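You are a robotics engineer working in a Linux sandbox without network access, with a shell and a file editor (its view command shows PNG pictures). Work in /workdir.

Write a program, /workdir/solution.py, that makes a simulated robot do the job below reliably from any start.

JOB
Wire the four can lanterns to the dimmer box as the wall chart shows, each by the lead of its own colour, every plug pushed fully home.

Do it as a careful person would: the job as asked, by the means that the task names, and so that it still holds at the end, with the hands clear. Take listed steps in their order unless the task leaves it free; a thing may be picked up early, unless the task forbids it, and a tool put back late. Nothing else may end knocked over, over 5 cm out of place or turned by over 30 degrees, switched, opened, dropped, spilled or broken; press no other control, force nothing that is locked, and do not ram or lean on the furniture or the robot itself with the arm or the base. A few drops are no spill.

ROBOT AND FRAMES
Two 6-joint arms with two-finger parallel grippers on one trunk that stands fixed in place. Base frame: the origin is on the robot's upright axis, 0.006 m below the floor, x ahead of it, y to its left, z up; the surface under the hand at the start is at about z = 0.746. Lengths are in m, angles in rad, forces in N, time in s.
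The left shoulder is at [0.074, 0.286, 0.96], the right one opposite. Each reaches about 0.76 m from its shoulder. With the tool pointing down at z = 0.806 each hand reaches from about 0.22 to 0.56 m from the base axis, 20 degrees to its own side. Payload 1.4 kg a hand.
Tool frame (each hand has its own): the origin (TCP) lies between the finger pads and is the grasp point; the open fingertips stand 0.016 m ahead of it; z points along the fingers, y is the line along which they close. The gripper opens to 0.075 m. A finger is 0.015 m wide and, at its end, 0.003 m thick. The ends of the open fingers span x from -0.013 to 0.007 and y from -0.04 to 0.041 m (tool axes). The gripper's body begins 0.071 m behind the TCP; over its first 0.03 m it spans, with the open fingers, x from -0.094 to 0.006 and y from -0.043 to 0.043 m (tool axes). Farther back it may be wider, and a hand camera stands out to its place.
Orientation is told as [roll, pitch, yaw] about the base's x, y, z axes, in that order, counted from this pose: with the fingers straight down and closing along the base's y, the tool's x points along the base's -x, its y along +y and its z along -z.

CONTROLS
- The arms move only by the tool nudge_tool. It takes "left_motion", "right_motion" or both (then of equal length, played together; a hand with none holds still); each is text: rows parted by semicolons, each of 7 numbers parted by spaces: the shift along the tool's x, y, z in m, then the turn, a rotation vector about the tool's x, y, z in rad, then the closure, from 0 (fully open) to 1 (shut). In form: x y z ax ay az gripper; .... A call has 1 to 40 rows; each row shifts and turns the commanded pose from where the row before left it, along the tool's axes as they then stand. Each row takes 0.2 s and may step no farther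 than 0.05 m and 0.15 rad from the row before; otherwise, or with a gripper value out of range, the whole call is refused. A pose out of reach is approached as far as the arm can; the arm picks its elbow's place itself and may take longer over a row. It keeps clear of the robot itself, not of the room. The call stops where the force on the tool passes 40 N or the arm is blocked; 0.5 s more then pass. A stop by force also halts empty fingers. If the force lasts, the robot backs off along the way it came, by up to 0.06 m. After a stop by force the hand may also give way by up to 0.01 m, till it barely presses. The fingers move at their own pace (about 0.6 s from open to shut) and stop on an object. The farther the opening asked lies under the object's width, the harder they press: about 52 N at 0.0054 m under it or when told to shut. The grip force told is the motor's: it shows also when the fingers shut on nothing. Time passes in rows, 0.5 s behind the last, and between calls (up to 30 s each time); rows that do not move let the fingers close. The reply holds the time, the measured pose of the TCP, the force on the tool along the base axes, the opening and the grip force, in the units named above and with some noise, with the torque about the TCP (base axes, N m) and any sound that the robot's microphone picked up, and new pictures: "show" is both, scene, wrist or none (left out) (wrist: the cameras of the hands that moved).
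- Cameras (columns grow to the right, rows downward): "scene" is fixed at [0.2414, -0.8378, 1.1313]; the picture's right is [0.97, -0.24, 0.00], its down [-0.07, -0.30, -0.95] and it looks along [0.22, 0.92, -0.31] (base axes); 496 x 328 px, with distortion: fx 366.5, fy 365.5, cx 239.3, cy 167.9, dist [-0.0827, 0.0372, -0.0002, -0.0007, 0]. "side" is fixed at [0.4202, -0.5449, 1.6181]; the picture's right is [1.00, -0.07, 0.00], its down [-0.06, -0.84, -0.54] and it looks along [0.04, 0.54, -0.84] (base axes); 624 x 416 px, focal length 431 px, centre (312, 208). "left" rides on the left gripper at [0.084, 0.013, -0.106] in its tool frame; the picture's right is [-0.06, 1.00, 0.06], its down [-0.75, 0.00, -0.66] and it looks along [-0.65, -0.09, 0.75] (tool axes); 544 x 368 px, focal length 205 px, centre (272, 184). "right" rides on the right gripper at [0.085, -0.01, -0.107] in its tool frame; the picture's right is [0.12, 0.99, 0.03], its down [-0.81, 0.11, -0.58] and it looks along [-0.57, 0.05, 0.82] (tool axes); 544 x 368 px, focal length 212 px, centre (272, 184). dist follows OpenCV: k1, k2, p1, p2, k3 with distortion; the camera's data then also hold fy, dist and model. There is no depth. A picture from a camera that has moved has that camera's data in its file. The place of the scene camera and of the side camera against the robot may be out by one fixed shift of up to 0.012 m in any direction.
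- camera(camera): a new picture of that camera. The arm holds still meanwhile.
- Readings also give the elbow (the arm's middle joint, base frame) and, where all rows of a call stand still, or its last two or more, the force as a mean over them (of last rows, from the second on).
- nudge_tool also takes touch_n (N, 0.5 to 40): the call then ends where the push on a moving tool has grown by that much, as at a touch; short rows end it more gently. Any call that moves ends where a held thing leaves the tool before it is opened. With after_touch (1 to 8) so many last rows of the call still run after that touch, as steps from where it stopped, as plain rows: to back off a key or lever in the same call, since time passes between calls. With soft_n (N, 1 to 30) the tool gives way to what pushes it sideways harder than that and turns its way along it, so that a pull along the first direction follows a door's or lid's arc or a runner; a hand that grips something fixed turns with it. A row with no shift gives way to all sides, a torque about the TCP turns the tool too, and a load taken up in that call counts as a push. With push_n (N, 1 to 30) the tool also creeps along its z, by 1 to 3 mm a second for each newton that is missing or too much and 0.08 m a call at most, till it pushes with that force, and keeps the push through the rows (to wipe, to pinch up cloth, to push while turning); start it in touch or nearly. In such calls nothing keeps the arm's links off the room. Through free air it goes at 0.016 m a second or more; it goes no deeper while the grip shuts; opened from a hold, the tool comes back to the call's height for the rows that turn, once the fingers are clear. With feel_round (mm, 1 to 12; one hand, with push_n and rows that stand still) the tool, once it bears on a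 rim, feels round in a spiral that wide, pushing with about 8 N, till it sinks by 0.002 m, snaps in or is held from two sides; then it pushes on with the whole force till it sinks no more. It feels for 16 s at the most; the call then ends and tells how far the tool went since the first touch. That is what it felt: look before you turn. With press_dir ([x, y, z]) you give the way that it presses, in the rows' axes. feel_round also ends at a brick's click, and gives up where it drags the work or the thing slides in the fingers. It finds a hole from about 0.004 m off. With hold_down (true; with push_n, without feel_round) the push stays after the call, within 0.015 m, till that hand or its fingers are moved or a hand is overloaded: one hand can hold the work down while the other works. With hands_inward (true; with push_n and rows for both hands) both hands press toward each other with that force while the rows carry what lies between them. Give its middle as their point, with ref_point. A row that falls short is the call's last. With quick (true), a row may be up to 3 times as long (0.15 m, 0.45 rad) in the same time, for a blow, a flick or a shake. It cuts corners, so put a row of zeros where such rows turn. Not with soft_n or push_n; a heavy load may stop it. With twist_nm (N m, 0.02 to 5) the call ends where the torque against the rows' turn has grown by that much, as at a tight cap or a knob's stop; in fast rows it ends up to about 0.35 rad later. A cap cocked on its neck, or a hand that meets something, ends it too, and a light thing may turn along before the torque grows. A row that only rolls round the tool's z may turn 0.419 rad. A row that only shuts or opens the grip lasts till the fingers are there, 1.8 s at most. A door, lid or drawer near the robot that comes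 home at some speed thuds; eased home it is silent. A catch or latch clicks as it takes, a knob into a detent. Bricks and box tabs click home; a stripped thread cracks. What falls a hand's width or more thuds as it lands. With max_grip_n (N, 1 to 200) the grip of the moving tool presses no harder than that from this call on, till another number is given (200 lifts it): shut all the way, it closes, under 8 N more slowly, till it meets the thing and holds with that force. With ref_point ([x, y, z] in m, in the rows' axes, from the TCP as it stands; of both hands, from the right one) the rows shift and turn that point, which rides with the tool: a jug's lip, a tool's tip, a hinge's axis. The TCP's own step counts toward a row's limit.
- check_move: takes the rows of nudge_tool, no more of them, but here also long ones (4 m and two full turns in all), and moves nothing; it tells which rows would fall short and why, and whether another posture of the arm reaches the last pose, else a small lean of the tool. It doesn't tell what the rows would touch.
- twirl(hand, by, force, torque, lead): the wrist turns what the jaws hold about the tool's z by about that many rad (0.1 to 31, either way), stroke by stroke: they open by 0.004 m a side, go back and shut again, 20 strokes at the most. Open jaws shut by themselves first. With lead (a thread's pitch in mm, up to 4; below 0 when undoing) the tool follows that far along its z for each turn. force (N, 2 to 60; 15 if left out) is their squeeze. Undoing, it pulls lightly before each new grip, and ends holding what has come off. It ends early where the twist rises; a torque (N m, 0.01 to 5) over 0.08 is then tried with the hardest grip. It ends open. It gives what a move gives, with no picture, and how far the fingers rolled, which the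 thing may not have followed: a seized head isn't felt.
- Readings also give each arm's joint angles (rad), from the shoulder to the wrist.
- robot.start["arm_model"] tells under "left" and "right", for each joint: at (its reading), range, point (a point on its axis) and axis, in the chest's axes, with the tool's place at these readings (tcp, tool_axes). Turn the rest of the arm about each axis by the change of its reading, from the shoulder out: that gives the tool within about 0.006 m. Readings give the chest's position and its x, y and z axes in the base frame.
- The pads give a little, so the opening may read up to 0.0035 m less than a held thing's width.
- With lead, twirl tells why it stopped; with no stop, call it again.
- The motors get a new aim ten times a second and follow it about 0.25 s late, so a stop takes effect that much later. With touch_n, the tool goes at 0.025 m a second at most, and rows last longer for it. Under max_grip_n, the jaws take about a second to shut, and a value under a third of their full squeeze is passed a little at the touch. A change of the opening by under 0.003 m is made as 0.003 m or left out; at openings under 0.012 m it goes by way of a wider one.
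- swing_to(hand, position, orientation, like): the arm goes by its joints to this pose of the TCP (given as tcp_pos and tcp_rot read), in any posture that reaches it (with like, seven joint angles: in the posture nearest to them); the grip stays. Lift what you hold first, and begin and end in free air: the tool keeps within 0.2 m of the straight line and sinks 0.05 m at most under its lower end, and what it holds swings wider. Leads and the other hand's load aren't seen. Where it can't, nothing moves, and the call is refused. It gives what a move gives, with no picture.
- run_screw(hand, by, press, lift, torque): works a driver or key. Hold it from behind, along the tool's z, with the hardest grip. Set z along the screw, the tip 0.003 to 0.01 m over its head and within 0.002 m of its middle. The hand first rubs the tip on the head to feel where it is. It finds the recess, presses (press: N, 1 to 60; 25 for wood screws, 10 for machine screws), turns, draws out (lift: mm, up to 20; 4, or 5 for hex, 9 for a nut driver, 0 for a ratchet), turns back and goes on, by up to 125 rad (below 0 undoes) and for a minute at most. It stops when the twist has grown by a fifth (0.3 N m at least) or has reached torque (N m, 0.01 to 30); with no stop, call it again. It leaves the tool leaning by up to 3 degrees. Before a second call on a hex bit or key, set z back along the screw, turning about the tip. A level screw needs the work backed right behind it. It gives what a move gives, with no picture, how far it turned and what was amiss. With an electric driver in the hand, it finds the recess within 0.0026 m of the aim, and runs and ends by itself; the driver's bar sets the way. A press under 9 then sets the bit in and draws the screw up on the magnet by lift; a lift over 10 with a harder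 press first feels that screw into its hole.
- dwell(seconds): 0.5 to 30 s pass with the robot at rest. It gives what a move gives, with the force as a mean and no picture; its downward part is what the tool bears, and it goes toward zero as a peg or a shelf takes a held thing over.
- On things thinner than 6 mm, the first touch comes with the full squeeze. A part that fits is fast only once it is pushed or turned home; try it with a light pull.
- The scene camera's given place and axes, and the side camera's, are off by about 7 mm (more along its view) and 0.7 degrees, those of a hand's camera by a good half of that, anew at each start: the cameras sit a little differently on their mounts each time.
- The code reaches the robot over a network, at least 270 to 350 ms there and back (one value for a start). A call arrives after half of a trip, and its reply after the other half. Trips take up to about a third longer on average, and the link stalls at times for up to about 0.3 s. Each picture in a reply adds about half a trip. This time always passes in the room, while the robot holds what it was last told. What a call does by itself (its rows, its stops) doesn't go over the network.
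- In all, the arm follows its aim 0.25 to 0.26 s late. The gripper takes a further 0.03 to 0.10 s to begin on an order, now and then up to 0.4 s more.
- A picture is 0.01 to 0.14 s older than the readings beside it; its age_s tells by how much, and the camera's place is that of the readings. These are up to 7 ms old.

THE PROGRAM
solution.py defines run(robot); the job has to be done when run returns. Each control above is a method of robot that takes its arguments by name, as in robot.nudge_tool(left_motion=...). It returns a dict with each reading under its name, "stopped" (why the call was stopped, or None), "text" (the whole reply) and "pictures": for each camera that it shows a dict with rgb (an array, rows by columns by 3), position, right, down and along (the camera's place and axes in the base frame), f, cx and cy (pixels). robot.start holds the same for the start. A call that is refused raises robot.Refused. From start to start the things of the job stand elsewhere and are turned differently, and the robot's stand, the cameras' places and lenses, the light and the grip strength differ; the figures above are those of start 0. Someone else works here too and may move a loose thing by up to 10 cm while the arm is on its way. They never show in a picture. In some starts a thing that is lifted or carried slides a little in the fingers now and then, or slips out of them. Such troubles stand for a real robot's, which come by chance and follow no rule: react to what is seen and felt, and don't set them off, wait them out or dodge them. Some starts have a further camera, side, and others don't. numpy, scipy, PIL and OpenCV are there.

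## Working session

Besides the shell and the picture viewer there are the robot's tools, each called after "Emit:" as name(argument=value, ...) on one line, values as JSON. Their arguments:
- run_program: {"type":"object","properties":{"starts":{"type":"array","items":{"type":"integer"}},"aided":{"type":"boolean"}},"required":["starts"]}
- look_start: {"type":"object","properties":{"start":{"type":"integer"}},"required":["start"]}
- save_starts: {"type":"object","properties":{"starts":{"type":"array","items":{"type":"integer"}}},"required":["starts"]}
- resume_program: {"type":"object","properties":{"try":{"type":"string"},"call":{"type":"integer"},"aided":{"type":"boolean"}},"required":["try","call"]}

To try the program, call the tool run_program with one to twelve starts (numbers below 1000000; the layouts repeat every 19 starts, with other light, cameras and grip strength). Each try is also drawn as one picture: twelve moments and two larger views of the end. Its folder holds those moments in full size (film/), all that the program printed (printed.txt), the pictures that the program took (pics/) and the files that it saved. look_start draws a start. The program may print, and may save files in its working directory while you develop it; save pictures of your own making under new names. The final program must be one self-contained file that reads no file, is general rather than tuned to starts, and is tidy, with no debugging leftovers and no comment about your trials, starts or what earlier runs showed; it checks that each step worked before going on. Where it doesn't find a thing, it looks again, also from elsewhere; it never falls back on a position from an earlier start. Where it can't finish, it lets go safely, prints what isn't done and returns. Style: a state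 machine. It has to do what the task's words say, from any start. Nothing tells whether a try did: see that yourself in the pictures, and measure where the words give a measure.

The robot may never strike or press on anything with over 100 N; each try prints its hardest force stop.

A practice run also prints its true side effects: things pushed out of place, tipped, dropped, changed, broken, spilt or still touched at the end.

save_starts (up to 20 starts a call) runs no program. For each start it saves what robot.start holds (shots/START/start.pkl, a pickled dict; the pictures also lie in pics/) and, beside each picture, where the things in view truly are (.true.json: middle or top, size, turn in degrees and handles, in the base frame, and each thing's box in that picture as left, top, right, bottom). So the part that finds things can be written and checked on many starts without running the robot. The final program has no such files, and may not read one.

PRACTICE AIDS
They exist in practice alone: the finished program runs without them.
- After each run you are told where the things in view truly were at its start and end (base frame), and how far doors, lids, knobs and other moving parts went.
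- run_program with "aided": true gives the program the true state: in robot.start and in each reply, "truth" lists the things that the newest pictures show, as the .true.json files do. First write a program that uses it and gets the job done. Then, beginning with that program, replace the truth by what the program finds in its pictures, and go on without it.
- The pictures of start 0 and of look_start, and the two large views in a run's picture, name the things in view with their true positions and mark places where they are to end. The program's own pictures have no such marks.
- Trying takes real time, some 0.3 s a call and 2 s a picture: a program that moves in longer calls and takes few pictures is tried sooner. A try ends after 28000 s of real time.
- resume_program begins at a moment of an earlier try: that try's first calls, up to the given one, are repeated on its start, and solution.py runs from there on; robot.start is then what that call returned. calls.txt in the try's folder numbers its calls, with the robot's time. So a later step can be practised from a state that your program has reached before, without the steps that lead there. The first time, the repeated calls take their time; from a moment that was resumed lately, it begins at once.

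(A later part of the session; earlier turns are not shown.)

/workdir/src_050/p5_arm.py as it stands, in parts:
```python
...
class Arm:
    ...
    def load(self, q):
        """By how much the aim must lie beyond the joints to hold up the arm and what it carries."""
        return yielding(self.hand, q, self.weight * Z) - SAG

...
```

```bash
cd /workdir; cat src/p6_planner.py
```

```text
# ---------------------------------------------------------------- free ways for the arms


class Router:
    """Finds ways for the arms that touch nothing."""

    def __init__(self, scene):
        self.scene = scene

    def slack(self, hand, q):
        return slack_of(q - self.scene.offsets[hand])

    def room(self, hand, q, opening, things, load=None, floor=-1.0):
        """How far the arm and its load keep from the things, a floor, the trunk and the other arm's rest."""
        room = 2 * (self.slack(hand, q) - 0.035)
        reached = room > 0
        if reached.any():
            q = q[reached]
            *hulls, forearm = arm_hulls(hand, q, opening, self.scene.mounts[hand])
            tool, read = forward(hand, q), forward(hand, q - self.scene.offsets[hand])
            points = np.concatenate(hulls + ([] if load is None else [apply(tool, load)]), 1)
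            x, y, z = np.moveaxis(apply(read @ np.linalg.inv(tool), points), -1, 0)
            stand = corner_distance(x - 0.165, z - np.where(abs(y) < 0.19, 0.9, 1.0))
            gaps = [2 * stand, SIDE[hand] * y + 0.29, points[..., 2] - self.scene.table - floor]
            points = np.concatenate([points, forearm], 1)
            low, high = points.min((0, 1)) - 0.14, points.max((0, 1)) + 0.14
            gaps += [one.distance(points) for one in things if ((low < one.place) & (one.place < high))[:2].all()]
            room[reached] = np.min([room[reached], *(gap.min(1) for gap in gaps)], 0)
        return room

    def ways_out(self, hand, q, room, wanted):
        """Joint angles in free air that a short, straight move reaches."""
        pose = forward(hand, q)
        backs = [0 * X] + [far * way for far in (0.04, 0.1, 0.17) for way in (unit(np.cross(Z, pose[:3, 1])), -X)]
        shifts = [back + up * Z for back in backs for up in (0, 0.025, 0.06, 0.11, 0.16, 0.22)]
        ends = inverse(hand, shift(shifts + [-0.04 * Z, 0.04 * X, 0.04 * X + 0.06 * Z]) @ pose)
        least = min(room(q[None], floor=-0.02)[0] - 0.001, wanted - 0.008)
        return [end for end in ends[room(ends) > wanted] if room(between(q, end, 0.01), floor=-0.02).min() > least]

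    def route(self, hand, start, goal, opening, things, load=None, floor=0.025, tether=None):
        """Waypoints to the goal: out of the start, across, and in. A load stays low and near its tether."""
        def room(q, floor=floor):
            return self.room(hand, q, opening, things, load, floor)

        def cost(waypoints):
            path = np.array([start, *waypoints, goal])
            places = place_of(forward(hand, path))
            strain = 0 if tether is None else (length(places - tether) - 0.4).clip(0).sum()
            return (length(np.diff(path, axis=0) * LEVERS).sum() + 20 * strain
                    + (load is not None) * 3 * places[:, 2].max())

        places = np.array(list(itertools.product((0.32, 0.42), np.arange(-0.3, 0.31, 0.15), (0.08, 0.24))))
        headings = np.arctan2(places[:, 1] - 0.3 * SIDE[hand], places[:, 0])
        vias, rooms = inverse(hand, tool_pose(places + self.scene.table * Z, headings, 0.7)), {}
        for wanted in (0.016, 0.008, 0.002):
            outs, ins = (self.ways_out(hand, q, room, wanted) for q in (start, goal))
            routes = [*itertools.product(outs, ins), *itertools.product(outs[::3], vias[room(vias) > wanted], ins[::3])]
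            for waypoints in sorted(routes, key=cost):
                for a, b in itertools.pairwise(waypoints):
                    leg = a.tobytes() + b.tobytes()
                    if leg not in rooms:
                        rooms[leg] = room(between(a, b, 0.015)).min()
                    if rooms[leg] < wanted - 0.002:
                        break
                else:
                    return [*waypoints, goal]
        raise Setback(f"there is no free way for the {hand} arm")


# ---------------------------------------------------------------- planning

PLUG_LEANS = np.array([0.78, 0.7, 0.86])  # leans at which the gripper clears the cans and its camera the table
# How the fingers may come down on a thing: their opening, and how far they are swivelled and tilted against it.
SQUARE = [(0.032, 0, 0), (0.021, 0, 0), (0.021, 0, 0.3), (0.021, 0, -0.3)]
ASKEW = [(0.034, swivel, 0) for swivel in (0.25, -0.25, 0.42, -0.42)]
ROLLS = np.array([0, 0.25, -0.25, 0.5, -0.5, 0.75, -0.75])
APPROACH = ((-0.03, 0.048), (-0.016, 0.02), (-0.005, 0.007))  # the pin's tip ahead of and above the socket's mouth
TWIST = 0.15
HOVER = 0.055  # how high the hand stays over what it takes or lays
RELEASE = 0.022  # the opening at which it lets a plug go
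LIFT = 0.035  # how high it lifts a lantern
CAN_APPROACH, BOX_APPROACH = shift(-0.075 * Z), shift((-0.025, 0, 0.02))
FINGERTIPS = 0.015 * Z
LEAD_SPAN = 0.355  # how far a lead reaches between its bends behind the two plugs


@dataclass
class Errand:
    """Taking a thing with a grip, the tool's pose in the thing's axes, and bringing it to a goal or a socket."""
    hand: str
    thing: Thing
    grip: np.ndarray
    opening: float
    cost: float
    goal: np.ndarray = None
    socket: Socket = None
    roll: float = 0.0
    skew: np.ndarray = None  # how the shutting fingers turn the thing


def cheapest(errands):
    return min((one for one in errands if one and np.isfinite(one.cost)), key=lambda one: one.cost, default=None)


def dearer(errand, by, **changes):
    return errand and replace(errand, cost=errand.cost + by, **changes)


def crowding(room, wanted):
    """A cost that grows as the room shrinks below what is wanted."""
    return np.clip(1 - room / wanted, 0, None) ** 2


def raised(heights, poses):
    return shift(np.outer(heights, Z))[:, None] @ poses


def plug_grip(lean, heading=0.0):
    return tool_pose(-0.003 * X, heading, lean) @ shift(-0.012 * Z)


def plug_before(mouth, scale, ahead, above=0.0, roll=0.0):
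    """The pose of a plug whose tip is so far ahead of and above a socket's mouth."""
    lift, advance = np.multiply.outer(above, Z), np.multiply.outer(ahead - Plug.TIP * scale, X)
    return shift(lift) @ mouth @ turn("x", roll) @ shift(advance)


class Planner(Router):
    """Chooses what to do next."""

    ANY_GRIPS = plug_grip(np.array([0.5, 0.2, 0.78, -0.1, -0.35])[:, None], np.array([0, np.pi])).reshape(-1, 4, 4)

    def __init__(self, scene):
        super().__init__(scene)
        self.failures, self.lanes, self.hindrances, self.spans, self.havens = Counter(), {}, {}, {}, []
        self.used = None  # two corners of the part of the table that was in use at first

    def next_errand(self):
        feet = np.vstack([apply(one.pose, one.footprint()) for one in self.scene.obstacles()])
        self.used = self.used or (feet.min(0), feet.max(0))
        self.havens = self.scene.havens() if self.failures["box"] < 3 else []
        return (self.rearranging() or cheapest(map(self.shoving, self.havens))
                or cheapest(map(self.pressing, self.scene.shallow)) or self.forwarding())

    def delay(self, end):
        """How well a loose end can wait: short leads come first, those that are begun, and ends before the box."""
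        scene = self.scene
        before_box = crowding(length(end.place - apply(scene.box.pose, -0.1 * X)), 0.25)
        return 2 * scene.span(end.colour) - 0.6 * (len(scene.sockets_for(end)) == 1) - 1.5 * before_box

    def forwarding(self):
        """The cheapest errand that brings a loose end to its socket, or to where it can be taken for that."""
        scene, best = self.scene, None
        for way, ends, extra in ((self.plugging, scene.plugs, 0), (self.staging, scene.plugs, 1.0),
                                 (self.dragging, scene.loose_ends(), 1.8)):
            for end in sorted(ends, key=self.delay):
                if not best or best.cost > self.delay(end) + 1.3 * extra:
                    best = cheapest([best, dearer(way(end), self.delay(end) + extra)])
        return best

    # -- plugs

    def lead_room(self, colour, poses, opening):
        """How far the other leads keep from where the fingers close."""
        x, y, _ = np.moveaxis(abs(apply(np.linalg.inv(poses), self.scene.other_leads(colour))), -1, 0)
        return corner_distance(x - 0.013, y - opening / 2).min(-1)

    def grasps(self, thing, grips, angles):
        """The ways in which a hand can take a plug or a lead from the table with one of these grips."""
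        found = []
        for hand, (opening, swivel, tilt) in itertools.product(HANDS, angles):
            skew = turn("z", swivel) @ turn("x", tilt)
            free = self.lead_room(thing.colour, thing.pose @ turn("z", swivel), opening)
            if free < -0.002:
                continue
            q = inverse(hand, raised((0, 0.025, HOVER), thing.pose @ skew @ grips))
            room = self.room(hand, q, opening, self.scene.obstacles(thing)).min(0)
            cost = (crowding(room, 0.008) + 0.4 * crowding(self.slack(hand, q).min(0), 0.2) + crowding(free, 0.008)
                    + 0.1 * (opening < 0.03) + 2.5 * swivel ** 2 + abs(tilt) + self.failures[thing.whereabouts, hand])
            found += [Errand(hand, thing, grips[i], opening, cost[i] + 0.03 * i, skew=skew)
                      for i in np.flatnonzero(room > 0.002)]
        return sorted(found, key=lambda errand: errand.cost)

    def entering(self, mouth, hand, grip):
        """For each roll, the joint angles with which this grip brings a plug home, and how awkward they are."""
        stops = [(*stop, 0) for stop in APPROACH] + [(-0.002, 0.03, 0), (Plug.PIN, 0, TWIST), (Plug.PIN, 0, -TWIST)]
        q = inverse(hand, np.array([plug_before(mouth, self.scene.scale, ahead, above, ROLLS + twist) @ grip
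                                    for ahead, above, twist in stops]))
        pushing = q[-2:] + yielding(hand, q[-2:], 16 * (mouth[:3, 0] - Z), apply(np.linalg.inv(grip), Plug.TIP * X))
        cost = 0.5 * crowding(self.slack(hand, q).min(0), 0.4) + 0.6 * ROLLS ** 2
        return q, np.where(self.slack(hand, pushing).min(0) > 0.03, cost, np.inf)

    def entry(self, socket, hand, grip, plug=None):
        """The cost of bringing a plug home with this grip, and the best roll for it."""
        q, cost = self.entering(self.scene.socket_pose(socket), hand, grip)
        room = self.room(hand, q, RELEASE, self.scene.obstacles(socket, plug), floor=0).min(0)
        cost = np.where(room > 0.003, cost + crowding(room, 0.012), np.inf)
        return cost.min() + self.failures[socket, hand], ROLLS[cost.argmin()]

    def drawback(self, plug, socket):
        """The cost of using this plug for this socket: passing its other end, or laying its lead over loose plugs."""
        scene, lead = self.scene, self.scene.lead_from(plug)
        onward = place_of(scene.socket_pose(socket._replace(on_box=not socket.on_box)) - scene.socket_pose(socket))
        crossed = len(scene.sockets_for(plug)) == 2 and (lead[-1] - lead[0]) @ onward < 0
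        home = scene.plug_in(socket)
        curve = np.vstack([home.place, scene.drape(plug, home.pose)])
        gaps = [length((curve - one.place)[:, :2]).min() for one in scene.plugs if one.colour != plug.colour]
        return 1.5 * crossed + 3.5 * crowding(np.array(gaps), 0.07).sum()

    def plugging(self, plug):
        """The errand that takes this plug straight to one of its sockets."""
        grasps = self.grasps(plug, plug_grip(PLUG_LEANS), SQUARE + ASKEW)
        grasps, errands = {(one.hand, one.grip.tobytes()): one for one in grasps[::-1]}.values(), []
        for socket in self.scene.sockets_for(plug):
            extra = self.drawback(plug, socket) + length(plug.place - place_of(self.scene.socket_pose(socket)))
            for errand in grasps:
                cost, roll = self.entry(socket, errand.hand, errand.grip, plug)
                errands.append(dearer(errand, cost + extra, socket=socket, roll=roll))
        return cheapest(errands)

    def pressing(self, socket):
        """The errand that takes a plug that sits short of home, to push it on."""
        errands = []
        for hand, grip in itertools.product(HANDS, plug_grip(PLUG_LEANS)):
            cost, roll = self.entry(socket, hand, grip)
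            plug = self.scene.plug_in(socket)
            plug.pose = plug.known @ turn("x", roll) @ shift(-self.scene.shallow[socket] * X)
            errands.append(Errand(hand, plug, grip, RELEASE, cost, socket=socket, roll=roll))
        return cheapest(one for one in errands if self.failures[socket, one.hand] < 1.5)

    def table_places(self):
        height = self.scene.table + Plug.REST
        return np.array(list(itertools.product(np.arange(0.24, 0.52, 0.02), np.arange(-0.44, 0.45, 0.02), [height])))

    def prospects(self, end):
        """For each hand, the least cost of bringing a loose end home once it is in that hand."""
        return [min(min(self.entry(socket, hand, grip, end)[0] for grip in plug_grip(PLUG_LEANS))
                    + self.drawback(end, socket) for socket in self.scene.sockets_for(end)) for hand in HANDS]

    def onward(self, end, poses, prospects):
        """The cost of taking a plug to one of its sockets if it lay at about one of these poses."""
        best = np.inf
        for hand, prospect in zip(HANDS, prospects):
            q = inverse(hand, poses @ plug_grip(PLUG_LEANS[0]))
            room = self.room(hand, q, 0.032, self.scene.obstacles(end))
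            cost = prospect + crowding(room, 0.04) + 0.7 * crowding(self.slack(hand, q), 0.6)
            best = np.minimum(best, np.where(room > 0.006, cost, np.inf))
        return best + 1.5 * crowding(self.lead_room(end.colour, poses, 0.032), 0.025)

    def berths(self, plug):
        """Poses on the table in which the springy lead would let this plug lie, and their costs."""
        lead, places = self.scene.lead_from(plug), self.table_places()
        root, behind = (lead[:int(far / LEAD_STEP)][-1] for far in (0.13, 0.19))
        chord, tangent = ((way[..., :2] @ (1, 1j)) for way in (places - root, root - behind + 0.001 * plug.pose[:3, 0]))
        bend = np.angle(chord / tangent)
        goals = level(places, np.angle(chord) + 0.4 * bend)
        strain = (8 * (length(plug.place - root) - abs(chord)).clip(0) + 0.3 * bend ** 2
                  + 10 * (length(places - lead[-1]) - self.reach(plug.colour)).clip(0))
        far = length(places - plug.place)
        onward = self.onward(plug, goals @ turn("z", -0.3 * bend), self.prospects(plug))
        return goals, far + crowding(far, 0.04) + strain + onward

    def reach(self, colour):
        """How far a plug can be taken from the other end of its lead."""
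        return 0.6 if sum(plug.colour == colour for plug in self.scene.plugs) == 2 else 0.39 * self.scene.scale

    def carrying(self, grasps, goals, costs):
        """The cheapest errand that takes a thing by one of these grasps to one of these goals."""
        order, best = np.argsort(costs)[:np.isfinite(costs).sum()], None
        for first, errand in itertools.product(range(0, min(len(order), 300), 50), grasps):
            some = order[first:first + 50]
            if not best or best.cost > errand.cost + costs[some[0]]:
                q = inverse(errand.hand, raised((0, HOVER), goals[some] @ errand.grip))
                free = some[self.room(errand.hand, q, 0.032, self.scene.obstacles(errand.thing)).min(0) > 0.012]
                best = cheapest([best, *(dearer(errand, costs[i], goal=goals[i], socket=None) for i in free[:1])])
        return best

    def staging(self, plug):
        """The errand that lays a plug where a hand can take it for one of its sockets."""
        grasps = self.grasps(plug, self.ANY_GRIPS, SQUARE + ASKEW[2:])
        return self.carrying(grasps, *self.berths(plug)) if grasps else None

    def dragging(self, end):
        """The errand that takes a lead near a loose end and draws that end, tail first, into the open."""
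        scene, places, prospects, best = self.scene, self.table_places(), self.prospects(end), None
        handy = isinstance(end, Plug) and any(one.cost < 0.9 for one in self.grasps(end, self.ANY_GRIPS, SQUARE))
        if np.isinf(prospects).all() or handy and self.staging(end):
            return None
        pull = places - end.place
        goals = level(places, np.arctan2(-pull[:, 1], -pull[:, 0]))
        for piece, along in scene.pieces(end):
            if best and best.cost < 6 * along:
                break
            grasps = [one for one in self.grasps(piece, self.ANY_GRIPS, SQUARE[:2]) if one.cost < 1.2]
            if grasps:
                trail = along + Plug.TAIL
                costs = (6 * along + 10 * (piece.place[2] - scene.table) + 3 * abs(length(pull) - trail - 0.08)
                         + 0.5 * self.onward(end, goals @ shift(trail * X), prospects).clip(0, 4)
                         + 0.3 * wrap(heading_of(goals) - piece.heading) ** 2
                         + 20 * (length(places - scene.lead_from(end)[-1]) + trail - self.reach(end.colour)).clip(0))
                best = cheapest([best, self.carrying(grasps, goals, np.where(length(pull) > trail + 0.04, costs, np.inf))])
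        return best

    # -- the box and the lanterns

    def shoving(self, haven):
        """The errand that pushes the box back with the tips of the open fingers."""
        box, errands = self.scene.box, []
        for hand, lean in itertools.product(HANDS, (0.88, 0.8)):
            grip = tool_pose(np.array([-0.048, 0, 0.062]) * box.scale, 0.0, lean) @ shift(-FINGERTIPS)
            q = inverse(hand, np.array([box.pose @ BOX_APPROACH, haven.pose @ shift((0.01, 0, 0.035))]) @ grip)
            room = self.room(hand, q, WIDEST, self.scene.obstacles(box), floor=0).min()
            cost = crowding(room, 0.012) + crowding(self.slack(hand, q).min(), 0.5) - lean if room > 0.002 else np.inf
            errands.append(Errand(hand, box, grip, WIDEST, cost, haven.pose))
        return cheapest(errands)

    def lane(self, mouth):
        """For each hand and roll, the points that the arm takes up before a socket, and how awkward that is."""
        if mouth.tobytes() not in self.lanes:
            points, costs, scene = [], [], self.scene
            plugs = [scene.plug_in(one) for one in SOCKETS if one.on_box and (scene.socket_pose(one) != mouth).any()]
            for hand in HANDS:
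                q, cost = self.entering(mouth, hand, plug_grip(PLUG_LEANS[0]))
                q = q[[0, -2, -1]].swapaxes(0, 1)
                hulls = arm_hulls(hand, np.nan_to_num(q), RELEASE, scene.mounts[hand])
                points.append(np.concatenate(hulls, 2).reshape(len(ROLLS), -1, 3))
                room = np.minimum(self.room(hand, q, RELEASE, []) - 0.02, self.room(hand, q, RELEASE, plugs) - 0.004)
                costs.append(np.where(room.min(1) > 0, cost, np.inf))
            usable = np.isfinite(np.concatenate(costs))
            self.lanes[mouth.tobytes()] = np.float32(np.concatenate(points)[usable]), np.concatenate(costs)[usable]
        return self.lanes[mouth.tobytes()]

    def blockage(self, mouth, things):
        points, costs = self.lane(mouth)
        for thing in things:
            key = mouth.tobytes() + thing.pose.tobytes()
            if key not in self.hindrances:
                room = thing.distance(points).min(1) if length(thing.place - place_of(mouth)) < 0.3 else 1.0
                self.hindrances[key] = np.where(room > 0.006, 2 * crowding(room, 0.02), 4.5 - 10 * room)
            costs = costs + self.hindrances[key]
        return costs.min(initial=8)

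    def trouble(self, scene):
        """How badly the things stand: sockets that no hand gets at, leads too short or pinned, no room for the box."""
        things, leads = {*scene.standing, *self.havens}, scene.other_leads(None)
        blocked = sum(self.blockage(scene.socket_pose(socket), [one for one in things if one.colour != scene.holder(socket).colour])
                      for socket in scene.pending if socket.on_box or socket.colour in scene.lanterns)
        short = sum(60 * max(0, scene.span(colour) - self.spans[colour]) for colour in scene.lanterns)
        pinning = sum(one.distance(leads).min() < -0.005 for one in scene.lanterns.values())
        behind = sum(haven.distance(apply(one.pose, one.footprint())).min() < 0.003
                     for haven in self.havens for one in scene.lanterns.values())
        return blocked + short + 3 * pinning + 4 * behind

    def stands(self, lantern):
        """Free poses for a lantern within the part of the table that is in use, and their costs, cheapest first."""
        scene = self.scene
        steps = np.array([0, 0.015, 0.03, 0.045, 0.07, 0.1, 0.13, 0.16, 0.19, 0.22, 0.26, 0.3])
        moves = np.array(list(itertools.product(*[np.union1d(steps, -steps)] * 2, np.arange(-4, 5) * 0.42)))
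        far, turned = length(moves[:, :2]), abs(moves[:, 2])
        poses = level(lantern.place * (1, 1, 0) + moves * (1, 1, 0) + scene.table * Z, lantern.heading + moves[:, 2])
        feet = apply(poses, lantern.footprint())
        free = ((feet > self.used[0] - (0, 0.02, 1)) & (feet < self.used[1] + (0.005, 0.02, 1))).all((1, 2))
        for other in scene.obstacles(lantern) + self.havens:
            free &= other.distance(feet).min(1) > 0.018
        leads = scene.other_leads(None)
        lying = leads[(leads[:, 2] < scene.table + 0.015) | (lantern.distance(leads) > 0.06)]
        free &= abs(apply(np.linalg.inv(poses), lying)[..., :2]).max(2).min(1) > Lantern.BASE[0] * scene.scale + 0.011
        costs = 0.8 + 4 * far + 0.3 * turned + 0.4 * ((far > 0.046) | (turned > 0.45)) + self.failures[lantern.colour]
        return sorted(zip(costs[free], poses[free]), key=lambda one: one[0])

    def lifting(self, lantern, goal):
        """The errand that takes a lantern round its can, just under the rim, and sets it on a goal."""
        grips = tool_pose((Lantern.HEIGHT * lantern.scale - 0.025) * Z, np.radians(np.arange(-180, 180, 15))[:, None],
                          np.array([0.8, 0.55, 1.0, 1.15])).reshape(-1, 4, 4)
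        poses = np.array([pose for end in (lantern.pose, goal)
                          for pose in (end @ grips @ CAN_APPROACH, *raised((0, LIFT), end @ grips))])
        errands = []
        for hand in HANDS:
            q = inverse(hand, poses)
            room = self.room(hand, q, WIDEST, self.scene.obstacles(lantern)).min(0)
            slack = self.slack(hand, np.vstack([q, q + yielding(hand, q, Lantern.WEIGHT * Z)])).min(0)
            cost = np.where((room > 0.008) & (slack > 0.05), crowding(room, 0.03) + crowding(slack, 0.6), np.inf)
            cost += 0.3 * abs(np.arccos(-grips[:, 2, 2]) - 0.8)
            errands.append(Errand(hand, lantern, grips[cost.argmin()], WIDEST, 0.4 * cost.min(), goal))
        return cheapest(errands)

    def rearranging(self):
        """The errand that sets a lantern aside, if that takes more trouble away than it makes."""
        scene, best = self.scene, None
        self.lanes, self.hindrances = {}, {}
        self.spans = {colour: max(LEAD_SPAN * scene.scale, 0 if scene.sockets_for(lantern) else scene.span(colour))
                      for colour, lantern in scene.lanterns.items()}
        least = self.trouble(scene)
        for colour, lantern in scene.lanterns.items():
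            rest = self.trouble(scene.with_lantern(colour, None))
            for cost, pose in self.stands(lantern) if rest + 0.8 < least else ():
                if rest + cost > least:
                    break
                cost += self.trouble(scene.with_lantern(colour, pose))
                errand = dearer(self.lifting(lantern, pose), cost) if cost < least else None
                if errand and errand.cost < least:
                    best, least = errand, errand.cost
        return best
```

```bash
cd /workdir; cat src/p5_arm.py; cat dev/log.py; cat dev/rp.py; cat dev/build.py; cat dev/lg.sh dev/seg.sh
```

```text
# ---------------------------------------------------------------- the arms

STIFFNESS = np.array([80, 80, 80, 13, 10, 10.0])  # N m a rad
SAG = np.array([0, 2, 3.6, 1.8, 0, 0]) / 1000  # by how much each joint sinks under its aim
FRICTION = np.array([5.5, 1, 1, 9, 11.3, 10.5]) / 1000  # by how much each joint trails its aim
REACH_FRICTION = np.array([0, 58, 50, 83, 0, 0]) / 1000  # and how much more for each m that it holds the hand out
LEVERS = np.array([0.5, 0.4, 0.4, 0.25, 0.25, 0.25])  # about how far the hand moves for a rad of each joint
WIDEST = 0.075


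def between(start, goal, stride):
    """Evenly spaced joint angles from after the start up to the goal."""
    return np.linspace(start, goal, 2 + int(length((goal - start) * LEVERS) / stride))[1:]


def yielding(hand, q, force, point=(0, 0, 0)):
    """By how much the aim must lie beyond the joints for a point in the tool's axes to press with a force."""
    slopes = jacobian(hand, q, apply(forward(hand, q), point))[..., :3]
    return np.einsum("...jk,...k->...j", slopes, force) / STIFFNESS


class Arm:
    """Drives one arm by its true joint angles, allowing for its soft joints and their friction."""

    def __init__(self, robot, hand, scene):
        self.robot, self.hand, self.scene = robot, hand, scene
        self.closure, self.squeeze, self.weight, self.snapped = 0.0, 200, 0.0, False
        self.take(robot.start)
        self.command = self.readings

    def take(self, reply):
        pose = shift(reply[f"{self.hand}_tcp_pos"])
        pose[:3, :3] = Rotation.from_euler("xyz", reply[f"{self.hand}_tcp_rot"]).as_matrix()
        self.readings = inverse(self.hand, pose @ FINGERS_DOWN)
        if np.isnan(self.readings).any():
            self.readings = np.delete(reply[f"{self.hand}_joint angles"], 2)
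        self.opening = reply[f"{self.hand}_width"]
        self.force = np.array(reply[f"{self.hand}_wrist_force"])
        self.snapped |= "snap" in str(reply.get("heard"))

    @property
    def q(self):
        return self.readings + self.scene.offsets[self.hand]

    @property
    def aim(self):
        return self.command + self.scene.offsets[self.hand]

    @property
    def tool(self):
        return forward(self.hand, self.q)

    def reset_aim(self):
        """Gives the arm an absolute aim, so that the rows after it start from a known pose."""
        pose = forward(self.hand, self.readings)
        angles = Rotation.from_matrix((pose @ FINGERS_DOWN)[:3, :3]).as_euler("xyz")
        try:
            reply = self.robot.swing_to(hand=self.hand, position=place_of(pose).tolist(), orientation=angles.tolist())
        except self.robot.Refused:
            return
        self.command = self.readings
        self.take(reply)

    def drive(self, aims):
        """Leads the aim through these joint angles, a row for each, and lets the arm come to rest."""
        path = [self.command]
        for command in np.clip(aims - self.scene.offsets[self.hand], JOINT_LOW + 0.004, JOINT_HIGH - 0.004):
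            step = np.linalg.inv(forward(self.hand, path[-1])) @ forward(self.hand, command)
            rows = 1 + int(max(length(place_of(step)) / 0.046, length(rotation_of(step)) / 0.14))
            path.extend(np.linspace(path[-1], command, rows + 1)[1:])
        poses = forward(self.hand, np.array(path + path[-1:]))
        rows = [" ".join(f"{value:.6f}" for value in (*place_of(step), *rotation_of(step), self.closure))
                for step in np.linalg.inv(poses[:-1]) @ poses[1:]]
        self.command = path[-1]
        for first in range(0, len(rows), 40):
            motion = {f"{self.hand}_motion": ";".join(rows[first:first + 40])}
            reply = self.robot.nudge_tool(**motion, show="none", max_grip_n=self.squeeze)
            self.take(reply)
            if reply["stopped"] or "out of reach" in reply["text"]:
                self.command = self.readings
                raise Setback(f"the {self.hand} arm stopped: {reply['stopped'] or 'it could not go that far'}")

    def ease_into(self, aims):
        self.drive([*between(self.aim, aims[0], 0.012), *aims[1:]])

    def load(self, q):
        """By how much the aim must lie beyond the joints to hold up the arm and what it carries."""
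        return yielding(self.hand, q, self.weight * Z) - SAG

    def friction(self, q):
        tool, pivots, _ = chain(self.hand, q)
        reach = length((apply(tool, (-0.044, 0, -0.12)) - pivots)[:, :2])
        return FRICTION + REACH_FRICTION * reach + 0.15 * abs(yielding(self.hand, q, self.weight * Z))

    def bear(self, weight):
        """Takes up this weight where the hand is, and lets off any other push."""
        self.weight = weight
        self.ease_into([self.q + self.load(self.q)])

    def follow(self, waypoints, stride, lag=None):
        """Moves through the waypoints, slowing at the end. It gives up where the hand is held back by over the lag."""
        path = np.vstack([self.q] + [between(a, b, stride) for a, b in itertools.pairwise([self.q, *waypoints])])
        if length((path[-1] - path[-2]) * LEVERS) > 0.008:
            path = np.vstack([path[:-1], path[-1] + np.outer((0.3, 0), path[-2] - path[-1])])
        aims, ways = [], ((self.aim - self.q - self.load(self.q)) / self.friction(self.q)).clip(-1, 1)
        for before, q in itertools.pairwise(path):
            ways = np.where(abs(q - before) > 0.002 / len(path), np.sign(q - before), ways)
            aims.append(q + self.load(q) + ways * self.friction(q))
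        for rows in np.array_split(np.arange(len(aims)), 1 + len(aims) // 5 if lag else 1):
            self.drive(np.array(aims)[rows])
            if lag and length(place_of(self.tool - forward(self.hand, path[rows[-1] + 1]))) > lag:
                raise Setback(f"something holds the {self.hand} hand back")

    def solve(self, pose):
        q = inverse(self.hand, pose)
        if slack_of(q - self.scene.offsets[self.hand]).min() < -0.08:
            raise Setback(f"the {self.hand} arm does not reach that far")
        return q

    def move(self, *poses, stride=0.015):
        self.follow(self.solve(np.array(poses)), stride)

    def press(self, poses, point, forces):
        """Goes through the poses, a row for each, while a point in the tool's axes presses with these forces."""
        q = self.solve(poses)
        ways = (np.diff(q, axis=0, prepend=q[:1]) * len(q) / 0.02).clip(-1, 1)
        self.ease_into(q - SAG + yielding(self.hand, q, forces, point) + 0.75 * ways * self.friction(q[0]))

    def set_fingers(self, opening, squeeze=200):
        self.closure, self.squeeze = 1 - opening / WIDEST, squeeze
        self.drive([self.aim])
# ---- dev logging tail
import os,sys,time,pickle,traceback,copy
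os.environ['OMP_NUM_THREADS']='1'; cv2.setNumThreads(1)
np.set_printoptions(precision=1,suppress=True,linewidth=200)
class Spy:
    def __init__(s,r): s.r=r; s.start=r.start; s.Refused=r.Refused; s.n=0; s.t=0; s.truth=r.start.get('truth')
    def __getattr__(s,name):
        def call(**k):
            s.n+=1; r=getattr(s.r,name)(**k); s.t=r.get('time_s',s.t)
            if name=='camera':
                s.truth=r.get('truth'); TRUTH[s.n]=s.truth
            for l in r['text'].split('\n'):
                if l.startswith(('heard','stopped')) or 'out of reach' in l: print('   !',s.n,l[:250])
            return r
        return call
MOVES=[]; TRUTH={}
def hook(cls,name,after=None,before=None):
    f=getattr(cls,name)
    def g(self,*a,**k):
        b=before(self,*a,**k) if before else None
        r=f(self,*a,**k)
        try: after and after(self,r,b,*a,**k)
        except Exception as e: print('hook error',name,e)
        return r
    setattr(cls,name,g)
def desc(t): return f'{t} {np.round(t.place[:2]*1000).astype(int)} {np.degrees(t.heading):.0f}'
def sk(s): return s.colour[0]+'LB'[s.on_box]
def snapshot(W):
    S=copy.copy(W.scene); S.close_ups=[]
    D={k:v for k,v in W.__dict__.items() if k not in('robot','scene','planner','arms','views')}
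    D.update(scene=S,planner={k:v for k,v in W.planner.__dict__.items() if k not in('scene','lanes','hindrances')},arms={h:{k:v for k,v in a.__dict__.items() if k not in('robot','scene')} for h,a in W.arms.items()})
    return D
def state_in(name):
    def before(W):
        print(f'[{W.robot.n}] t{W.robot.t:.0f} r{time.time()-T0:.0f} {name}')
        if name in('choose','look','finish','line_up','recover'): pickle.dump(snapshot(W),open(f'snap_{W.robot.n}.pkl','wb'))
    return before
def chosen(W,r,b):
    e=W.errand
    if e and r!=State.FINISH: print(' =>',W.robot.n,e.hand,desc(e.thing),'->',sk(e.socket) if e.socket else (np.round(place_of(e.goal)[:2]*1000).tolist(),round(np.degrees(heading_of(e.goal)))),f'cost {e.cost:.2f} lean {np.arccos(-e.grip[2,2]):.2f} hd {np.degrees(np.arctan2(-e.grip[0,1],e.grip[1,1])):.0f} roll {e.roll} open {e.opening}'+(f' skew {rotation_of(e.skew)}' if e.skew is not None and abs(rotation_of(e.skew)).max()>.01 else ''))
def install():
    import types
    m=types.ModuleType('sol'); m.__dict__.update(globals()); sys.modules['sol']=m
    for v in list(globals().values()):
        if isinstance(v,type) and v.__module__==__name__: v.__module__='sol'
    for st in State: hook(Wiring,st.name.lower(),before=state_in(st.name.lower()))
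    hook(Wiring,'choose',after=chosen)
    hook(Arm,'take',after=lambda a,r,b,reply:MOVES.append((a.hand,a.robot.n,None,None,a.readings,getattr(a,'command',None),a.opening,a.force)))
    hook(Wiring,'shut',after=lambda W,r,b,g:print(f'    shut [{W.robot.n}]',place_of(W.errand.grip@g)[:1]*1000,'w',W.arm.opening))
    def held(W,r,b,view=None):
        if view: print(f'    held [{W.robot.n}] {W.slides[-1][0]*1000:.1f} {np.degrees(W.slides[-1][1]):.1f} w',W.arm.opening)
    hook(Wiring,'check_hold',after=held)
    hook(Wiring,'carry',after=lambda W,r,b,p:print(f'    carry [{W.robot.n}] lag',place_of(W.arm.tool-p)*1000))
    hook(Wiring,'find_hole',before=lambda W:print('    from',W.reached()*1000))
    hook(Wiring,'in_hole',after=lambda W,r,b,w:print(f'    tip [{W.robot.n}]',W.reached()*1000,'' if r else 'MISS'))
    hook(Wiring,'twist',before=lambda W,*a:W.reached(),after=lambda W,r,b,f,g:print(f'    twist',g,'d',(W.reached()-b)*1000,'F',W.arm.force@W.mouth[:3,:3]))
    hook(Scene,'gaps',after=lambda S,r,b,v:print('    gaps',len(v),' '.join(f'{sk(s)} {g*1000:.1f}' for s,g in r.items())))
    hook(Scene,'spot_plugs',after=lambda S,r,b,v:len(S.plugs)!=len(S.pending) and print('    plugs',len(v),''.join(p.colour[0] for p in S.plugs),'of',''.join(s.colour[0] for s in S.pending)))
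    def upd(S,r,b,views):
        o=[f'{t.colour} {(t.place-place_of(p))[:2]*1000} {np.degrees(wrap(t.heading-heading_of(p))):.0f}' for t,p in zip(S.standing,b) if length(t.place-place_of(p))>.006 or abs(wrap(t.heading-heading_of(p)))>.08]
        if o: print('    update',len(views),o,r)
    hook(Scene,'update',before=lambda S,v:[t.pose for t in S.standing],after=upd)
    hook(Wiring,'glance',before=lambda W,*a:[t.pose for t in W.scene.standing],after=lambda W,r,b,*a:upd(W.scene,'',b,[r]))
def restore(W,f):
    D=pickle.load(open(f,'rb')); S=D.pop('scene')
    W.scene.__dict__.update(S.__dict__); W.planner.__dict__.update(D.pop('planner'))
    for h,a in D.pop('arms').items(): W.arms[h].__dict__.update(a)
    W.__dict__.update(D); W.robot.n=int(f.split('_')[-1][:-4])
def body(W): W.run()
MOST_SETBACKS=5; MOST_ERRANDS=20
def run(robot):
    global T0; T0=time.time(); install()
    o=sys.stdout; sys.stdout=open('out.txt','w',buffering=1)
    try: W=Wiring(Spy(robot)); body(W)
    except Exception: traceback.print_exc(file=sys.stdout); print('CRASH',file=o)
    finally: pickle.dump(MOVES,open('moves.pkl','wb')); pickle.dump(TRUTH,open('truth.pkl','wb')); sys.stdout=o
    print('seated',len(W.scene.seated),'errands',W.errands,'setbacks',W.setbacks)
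"""replay helpers: views and snapshots of a run"""
import os; os.path.exists("/workdir/view/a.png") and os.remove("/workdir/view/a.png")
from sol import *
import glob,json,pickle
from mont import mont
np.set_printoptions(precision=1,suppress=True,linewidth=200)
class Run:
    def __init__(s,name):
        s.d=d=glob.glob('/workdir/runs/'+name)[0]
        C=[int(l.split()[0]) for l in open(d+'/calls.txt') if 'camera' in l and l[0].isdigit()]
        F=sorted([f for f in glob.glob(d+'/pics/*.png') if '/000_' not in f],key=lambda f:int(f.split('/')[-1].split('_')[0]))
        s.mv=pickle.load(open(d+'/moves.pkl','rb'))
        s.M=dict(zip(C[::-1],F[::-1])); s.N=sorted(int(f.split('_')[-1][:-4]) for f in glob.glob(d+'/snap_*.pkl'))
    def snap(s,n):
        D=pickle.load(open(f'{s.d}/snap_{max(k for k in s.N if k<=n)}.pkl','rb')); S=D['scene']
        S.leads={c:g for c,g in S.leads.items() if g.dtype!=np.uint8}
        if not hasattr(S,'rolls'): S.rolls=dict(S.seated); S.seated=list(S.seated); S.close_ups=[]; S.snapped=set(S.seated)
        for t in S.standing+S.plugs: t.leeway=getattr(t,'leeway',ANYWHERE)
        return D
    def view(s,n,S=None,opening=None):
        f=s.M[n]; h=f.split('_')[-1][:-4]; J=json.load(open(f[:-4]+'.json')); J['rgb']=cv2.imread(f)[...,::-1]
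        if not hasattr(s,'mv'): s.mv=pickle.load(open(s.d+'/moves.pkl','rb'))
        q={m[0]:m[4] for m in s.mv if m[1]<=n}; o=[x for x in HANDS if x!=h][0]
        opening=opening or [m[6] for m in s.mv if m[1]<=n and m[0]==h][-1]
        v=View(J,h,q[h],opening,arm_hulls(o,q[o]+S.offsets[o],0.02,S.mounts[o]) if S and o in q else [])
        return S.set_camera(v) if S else v
def overlay(v,things,z=6,w=30,c=None,pts=()):
    c=np.round(v.project(apply(v.tool,0.012*Z)) if c is None else c).astype(int); lo=c-w
    im=cv2.resize(np.clip(v.image,0,255).astype(np.uint8)[lo[1]:lo[1]+2*w,lo[0]:lo[0]+2*w],None,fx=z,fy=z,interpolation=cv2.INTER_CUBIC)
    px=lambda p:tuple(np.round((p-lo+.5)*z-.5).astype(int).tolist())
    for t in things:
        C=np.array(list(itertools.product((-1,1),repeat=3)))
        for a,b in itertools.combinations(C,2):
            if (a!=b).sum()==1: cv2.line(im,*[px(v.project(apply(t.frame,x*Plug.HALF))) for x in (a,b)],(255,0,255),1,cv2.LINE_AA)
        cv2.circle(im,px(v.project(apply(t.frame,Plug.TIP*X))),3,(0,255,255),-1)
    for p in pts: cv2.circle(im,px(p),2,(255,255,255),-1)
    return im[::-1,::-1]
def full(v,S,things=None,sight=(),z=1.0):
    im=np.ascontiguousarray(cv2.resize(np.clip(v.image,0,255).astype(np.uint8),None,fx=z,fy=z,interpolation=cv2.INTER_CUBIC))
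    px=lambda p:tuple(np.round((np.nan_to_num(p,nan=-99).clip(-3000,3000)+.5)*z-.5).astype(int).tolist())
    C=np.array(list(itertools.product((-1,1),repeat=3)))
    for t in things or S.standing:
        dx,dy,_,lo,hi=t.SOLIDS[0]
        if isinstance(t,Plug): dx=Plug.HALF[0]
        for a,b in itertools.combinations(C,2):
            P=[v.project(apply(t.frame,x*(dx,dy,(hi-lo)/2)+(hi+lo)/2*Z)) for x in (a,b)]
            if (a!=b).sum()==1 and np.isfinite(P).all(): cv2.line(im,*map(px,P),(255,0,255),1,cv2.LINE_AA)
    for s in sight:
        if s.view is v:
            for p,e in zip(s.pixels,s.errors()): cv2.circle(im,px(p),2,(0,255,255) if abs(e)<1.8 else (255,0,0),-1)
    return im[::-1,::-1]
"""concatenate src/p*.py -> dev/sol.py (importable); with an argument also -> solution.py (+ that dev tail file)"""
import glob,sys
s='\n\n'.join(open(f).read() for f in sorted(glob.glob('/workdir/src/p*.py')))
open('/workdir/dev/sol.py','w').write(s)
if len(sys.argv)>1:
    open('/workdir/solution.py','w').write(s+''.join('\n\n'+open('/workdir/dev/'+a).read() for a in sys.argv[1:] if a!='final'))
print(s.count('\n'),'lines')
#!/bin/bash
# compact log
for r in "$@"; do for d in /workdir/runs/$r; do echo "== $(basename $d)"
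grep -v -E '\] t[0-9]+ r[0-9]+ (pick|let_go|lay|recover|choose|find_hole|push_home|lift_lantern|line_up|look|survey|read_chart)|^    (held|twist|from|shut)|^    tip.*\] $|^The chart|^Not done|^  File|^ +[~^]|^    (try:|def |state =|r=f)|stops so far|\] t[0-9]+ r[0-9]+ (lower|back_off)|! [0-9]+ stopped' $d/out.txt | python3 -c "
import sys,re
for l in sys.stdin:
    l=l.rstrip()
    if l==globals().get('last'): continue
    last=l
    if l.startswith('    carry') and max(abs(float(x)) for x in l.split('lag [')[1][:-1].split())<7: continue
    if l.startswith('    gaps') and all(abs(float(x))<2 for x in l.split()[3::2]): continue
    if 'heard: snap' in l: print(' SNAP',end=''); continue
    l=l.replace(' hd -0','').replace(' hd 0','').replace(' roll 0.0 ',' ').replace(' open 0.032','').replace(' lean 0.78','').replace('.0,',',').replace('.0]',']')
    print('\n'+l[:170],end='')
print()"; done; done
#!/bin/bash
# seg.sh run from to : raw log between two call numbers
python3 - "$@" <<'P'
import sys,re,glob
f=glob.glob('/workdir/runs/'+sys.argv[1])[0]+'/out.txt'; a,b=map(int,sys.argv[2:4]); n=0
for l in open(f):
    m=re.search(r'\[(\d+)\]',l)
    if m: n=int(m[1])
    if a<=n<=b: print(re.sub(' +',' ',l.rstrip())[:150],end='\n' if not l.startswith('    twist') else '')
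P
```

```bash
cd /workdir/dev; python3 - <<'P'
import json,glob,numpy as np
for k in range(19):
    f=sorted(glob.glob(f'/workdir/shots/{k}/pics/*scene*.true.json') or glob.glob(f'/workdir/shots/{k}/*scene*.true.json'))
    T=json.load(open(f[0]))
    if k==0: print(json.dumps(T)[:1500])
P
cat bench.py t_look.py t_cal.py ed.py; ./lg.sh '050_start193' '050_start199'
```

```text
{"time_s": 0.0, "things": [{"name": "green lead", "centre": [0.277, -0.073, 0.748], "corners": [[0.289, -0.274, 0.752], [0.267, 0.128, 0.752], [0.267, 0.128, 0.752], [0.289, -0.274, 0.752]], "top_z": 0.752, "box": [162, 192, 185, 273]}, {"name": "green plug", "centre": [0.262, 0.149, 0.752], "size": [0.012, 0.012, 0.047], "yaw": -49.0, "tilt": 90, "foot_top_z": [0.746, 0.758], "box": [158, 186, 165, 193]}, {"name": "green plug", "centre": [0.297, -0.294, 0.752], "size": [0.012, 0.012, 0.047], "yaw": -118.0, "tilt": 90, "foot_top_z": [0.746, 0.758], "box": [185, 271, 200, 286]}, {"name": "red lead", "centre": [0.292, 0.013, 0.75], "corners": [[0.347, -0.154, 0.752], [0.337, 0.207, 0.752], [0.337, 0.207, 0.752], [0.299, -0.138, 0.748]], "top_z": 0.752, "box": [165, 180, 207, 240]}, {"name": "red plug", "centre": [0.349, 0.225, 0.752], "size": [0.012, 0.012, 0.047], "yaw": -158.0, "tilt": 90, "foot_top_z": [0.746, 0.758], "box": [185, 175, 193, 182]}, {"name": "red plug", "centre": [0.368, -0.16, 0.752], "size": [0.012, 0.012, 0.047], "yaw": 8.0, "tilt": 90, "foot_top_z": [0.746, 0.758], "box": [207, 234, 229, 242]}, {"name": "blue lead", "centre": [0.484, 0.119, 0.748], "corners": [[0.442, -0.085, 0.752], [0.502, 0.316, 0.752], [0.502, 0.316, 0.752], [0.442, -0.085, 0.752]], "top_z": 0.752, "box": [232, 166, 244, 218]}, {"name": "blue plug", "centre": [0.502, 0.337, 0.752], "size": [0.012, 0.012, 0.047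], "yaw": -23.0, "tilt": 90, "foot_top_z": [0.746, 0.758]}, {"name": "blue pl
"""all logged LOOKs with truth. looks(glob) yields (Run, n, call numbers of views, truth poses in my frame, true plugs)"""
from rp import *
import re,os
from multiprocessing import Pool
cv2.setNumThreads(1)
def looks(name):
    R=Run(name); T=pickle.load(open(R.d+'/truth.pkl','rb'))
    st=[(int(m[1]),m[2]) for m in re.finditer(r'^\[(\d+)\] t\d+ r\d+ (\w+)',open(R.d+'/out.txt').read(),re.M)]
    G=None; P={}; out=[]
    for (n,a),(m,b) in itertools.pairwise(st):
        if a=='look' and b=='choose':
            ks=[k for k in sorted(R.M) if n<k<=m]; plugs={}
            for k in ks:
                for t in T[k]:
                    if 'lantern' in t['name'] or 'box' in t['name']: P[t['name'].split()[0].replace('dimmer','box')]=t
                    elif 'plug' in t['name']: plugs[t['name'],*np.round(np.array(t['centre'])/.004)]=t
            if G is None:
                S=R.snap(m)['scene']; a=np.array([t.place[:2]@(1,1j) for t in S.standing]); b=np.array([np.array(P[t.colour]['centre'][:2])@(1,1j) for t in S.standing])
                k=((a-a.mean())*(b-b.mean()).conj()).sum()/(abs(b-b.mean())**2).sum(); G=k,a.mean()-k*b.mean(); tz=min(P[c]['foot_top_z'][0] for c in COLOURS)
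                off={t.colour:round(wrap(t.heading-np.radians(P[t.colour]['yaw']))/(np.pi/2))*np.pi/2 for t in S.standing}
            f=lambda c:(lambda z:np.array([z.real,z.imag,c[2]-tz]))(G[0]*(np.array(c[:2])@(1,1j))+G[1])
            out.append((n,m,ks,{c:(f(t['centre']),np.radians(t['yaw'])+off[c]+np.angle(G[0])) for c,t in P.items()},[(t['name'].split()[0],f(t['centre']),t['tilt']) for t in plugs.values()]))
    return R,out
def errs(S,P): return {t.colour:(length((t.place-P[t.colour][0])[:2])*1000,np.degrees(wrap(t.heading-P[t.colour][1]))) for t in S.standing}
def bad(E,d=6,a=5): return ' '.join(f'{c}:{e[0]:.0f}/{e[1]:.0f}' for c,e in E.items() if e[0]>d or abs(e[1])>a)
def names(*globs): return [os.path.basename(d) for g in globs for d in sorted(glob.glob('/workdir/runs/'+g)) if os.path.exists(d+'/truth.pkl')]
def pmap(f,items):
    with Pool(2) as p: return p.map(f,items,1)
"""replay all LOOKs of runs with the current code: standing errors, gaps, plugs"""
from bench import *
import time,sys
def one(name):
    R,L=looks(name); o=[]; rolls={}; unsure=0; T=0
    for n,m,ks,P,pl in L:
        S=R.snap(n)['scene']; rolls.update(S.rolls); S.rolls=dict(rolls); e0=bad(errs(S,P),8,6); V=[]; t=time.time(); msg=''
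        for part in (ks[:6],ks[6:]):
            if not part: break
            V+=[R.view(k,S) for k in part]; sure=S.update(V); g=S.gaps(V); S.seated=[s for s in g if g[s]<.012]
            if sure and len(S.seated)==len(g): break
            if not e0 and len(V)==6: unsure+=1
        S.spot_plugs(V); T=max(T,time.time()-t); e=bad(errs(S,P))
        for s in g:
            there=any(c==s.colour and length(p-(S.plug_in(s).place-S.table*Z))<.012 for c,p,_ in pl)
            if there!=(g[s]<.012): msg+=f' GAP {s.colour[0]}{"LB"[s.on_box]} {g[s]*1000:.0f} true {there}'
        old=R.snap(m)['scene'].plugs
        for p in S.plugs:
            d=min([length((q-p.place)[:2]) for c,q,_ in pl if c==p.colour and q[2]<.025]+[9])
            if d>.007: msg+=f' FALSE {p.colour} {d*1000:.0f}'
            for q in old:
                if q.colour==p.colour and length(q.place-p.place)<.015 and abs(wrap(q.heading-p.heading))>1: msg+=f' FLIP {p.colour} {np.round(p.place[:2]*1000)} now {np.degrees(p.heading):.0f}'
        for c,q,tl in pl:
            if q[2]<.028 and not any(p.colour==c and length((q-p.place)[:2])<.012 for p in S.plugs): msg+=f' unseen {c} {np.round(q*1000)}'
        if e or msg: o.append(f'{name[-3:]} {n} v{len(V)} [{e0}] -> [{e}]{msg}')
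    return '\n'.join(o+[f'{name} {len(L)} looks, needlessly unsure {unsure}, max {T:.0f}s'])
if __name__=='__main__':
    for o in pmap(one,names(*sys.argv[1:])): print(o)
"""shift of the TCP that each glance asks for"""
from bench import *
import sys
def one(name):
    R=Run(name); o=[name[-3:]]
    st=[(int(m[1]),m[2]) for m in re.finditer(r'^\[(\d+)\] t\d+ r\d+ (\w+)',open(R.d+'/out.txt').read(),re.M)]
    for (n,a),(m,b) in itertools.pairwise(st):
        ks=[k for k in sorted(R.M) if n<k<=m]
        if a in('pick',) and ks:
            D=R.snap(n); S=D['scene']; v=R.view(ks[0],S); T=v.tool
            for t in S.standing+S.plugs: t.expect(UNMOVED)
            sg=S.refine([v],S.standing+S.plugs,(.025,.015,.008,.004),play=.01)
            o.append(f"{v.hand[0]}{np.degrees(np.arctan2(T[1,2],T[0,2])):.0f}:"+','.join(f'{x:.0f}' for x in place_of(v.tool-T)*1000))
    return ' '.join(o)
if __name__=='__main__':
    for o in pmap(one,names(*sys.argv[1:])): print(o)
"""ed(file, old, new): exact single replacement in a source part"""
import glob
def ed(f,old,new,n=1):
    p=glob.glob('/workdir/src/'+f+'*')[0] if f[0]=='p' else '/workdir/dev/'+f
    s=open(p).read(); assert s.count(old)>=1 and (n==0 or s.count(old)==n),(f,s.count(old),old[:60]); open(p,'w').write(s.replace(old,new))
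def between(f,a,b,new):
    """replace from the start of a up to (not including) b; b=None: to the end"""
    p=glob.glob('/workdir/src/'+f+'*')[0] if f[0]=='p' else '/workdir/dev/'+f
    s=open(p).read(); assert s.count(a)==1,(f,s.count(a),a); i=s.index(a); j=s.index(b,i+1) if b else len(s); open(p,'w').write(s[:i]+new+s[j:])
== 050_start193

 => 58 left green plug [313 180] 54 -> gB cost 1.11 SNAP
 => 97 right blue plug [338 223] 111 -> bB cost 1.24
PICK: the blue plug is not where it was
 => 130 right yellow plug [ 328 -342] -99 -> yB cost 1.48 roll -0.25 open 0.034 skew [0.  0.  0.2] SNAP
 => 174 right yellow plug [384 126] 85 -> yL cost 0.29
PICK: the red lantern has been moved
 => 207 right yellow plug [384 129] 86 -> yL cost 0.79
PICK: the red lantern has been moved
 => 240 left yellow plug [383 129] 86 -> yL cost 1.05 open 0.034 skew [ 0.   0.  -0.4] SNAP
 => 279 right blue plug [337 225] 101 -> bB cost 1.74 SNAP
 => 320 right red plug [310  85] 121 -> rL cost 1.90 roll 0.75
LINE_UP: there is no free way for the right arm
 => 367 right blue plug [ 326 -219] -101 -> ([260, -420], -97) cost 1.43 lean 0.20 hd 180
 => 396 right blue plug [ 268 -425] -107 -> bL cost 0.37 SNAP
 => 436 right red plug [351 101] 97 -> rL cost 1.72 roll 0.75
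PICK: the red lantern has been moved
[441] t1117 r1528 finish
== 050_start199

 => 58 right green plug [485  -8] -34 -> gL cost -0.23 SNAP
 => 98 right green plug [364 262] 89 -> gB cost 0.50 lean 0.86 SNAP
 => 141 right red plug [286  90] 105 -> rL cost 0.88 SNAP
 => 183 left yellow lantern [574 179] -20 -> ([574, 179], 5) cost 0.96 lean 0.80 hd 30 open 0.075
 => 209 left yellow plug [ 359 -242] -105 -> yB cost 0.95 SNAP
 => 249 left red plug [ 386 -195] -72 -> rB cost 0.32 SNAP
 => 288 left blue plug [270 284] 114 -> ([300, 440], 95) cost 2.09 lean 0.20 hd 180
 => 316 left blue plug [303 441] 95 -> bB cost 1.37 SNAP
 => 362 left blue plug [265 -86] -74 -> ([380, -200], -35) cost 1.94 lean 0.50
 => 392 right blue plug [ 376 -198] -45 -> bL cost 0.46 SNAP
 => 433 left yellow piece [219 -65] -180 -> ([340, -20], -144) cost 3.19 lean 0.35 hd 180
PICK: the yellow piece is not in the hand
 => 471 right yellow piece [397 182] 88 -> ([400, 100], 91) cost 2.06 lean 0.50
PICK: the yellow piece is not in the hand
 => 509 right yellow piece [223 -71] -180 -> ([360, -80], -157) cost 3.11 lean 0.35 hd 180
PICK: the yellow piece is not in the hand
 => 547 left yellow piece [224 -80] 180 -> ([340, -20], -144) cost 3.19 lean 0.35 hd 180
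PICK: the yellow piece is not in the hand
 => 585 right yellow piece [198 -72] -163 -> ([340, -80], -155) cost 3.24 lean 0.10 hd 180
PICK: the yellow piece is not in the hand
[623] t1593 r2127 finish
```

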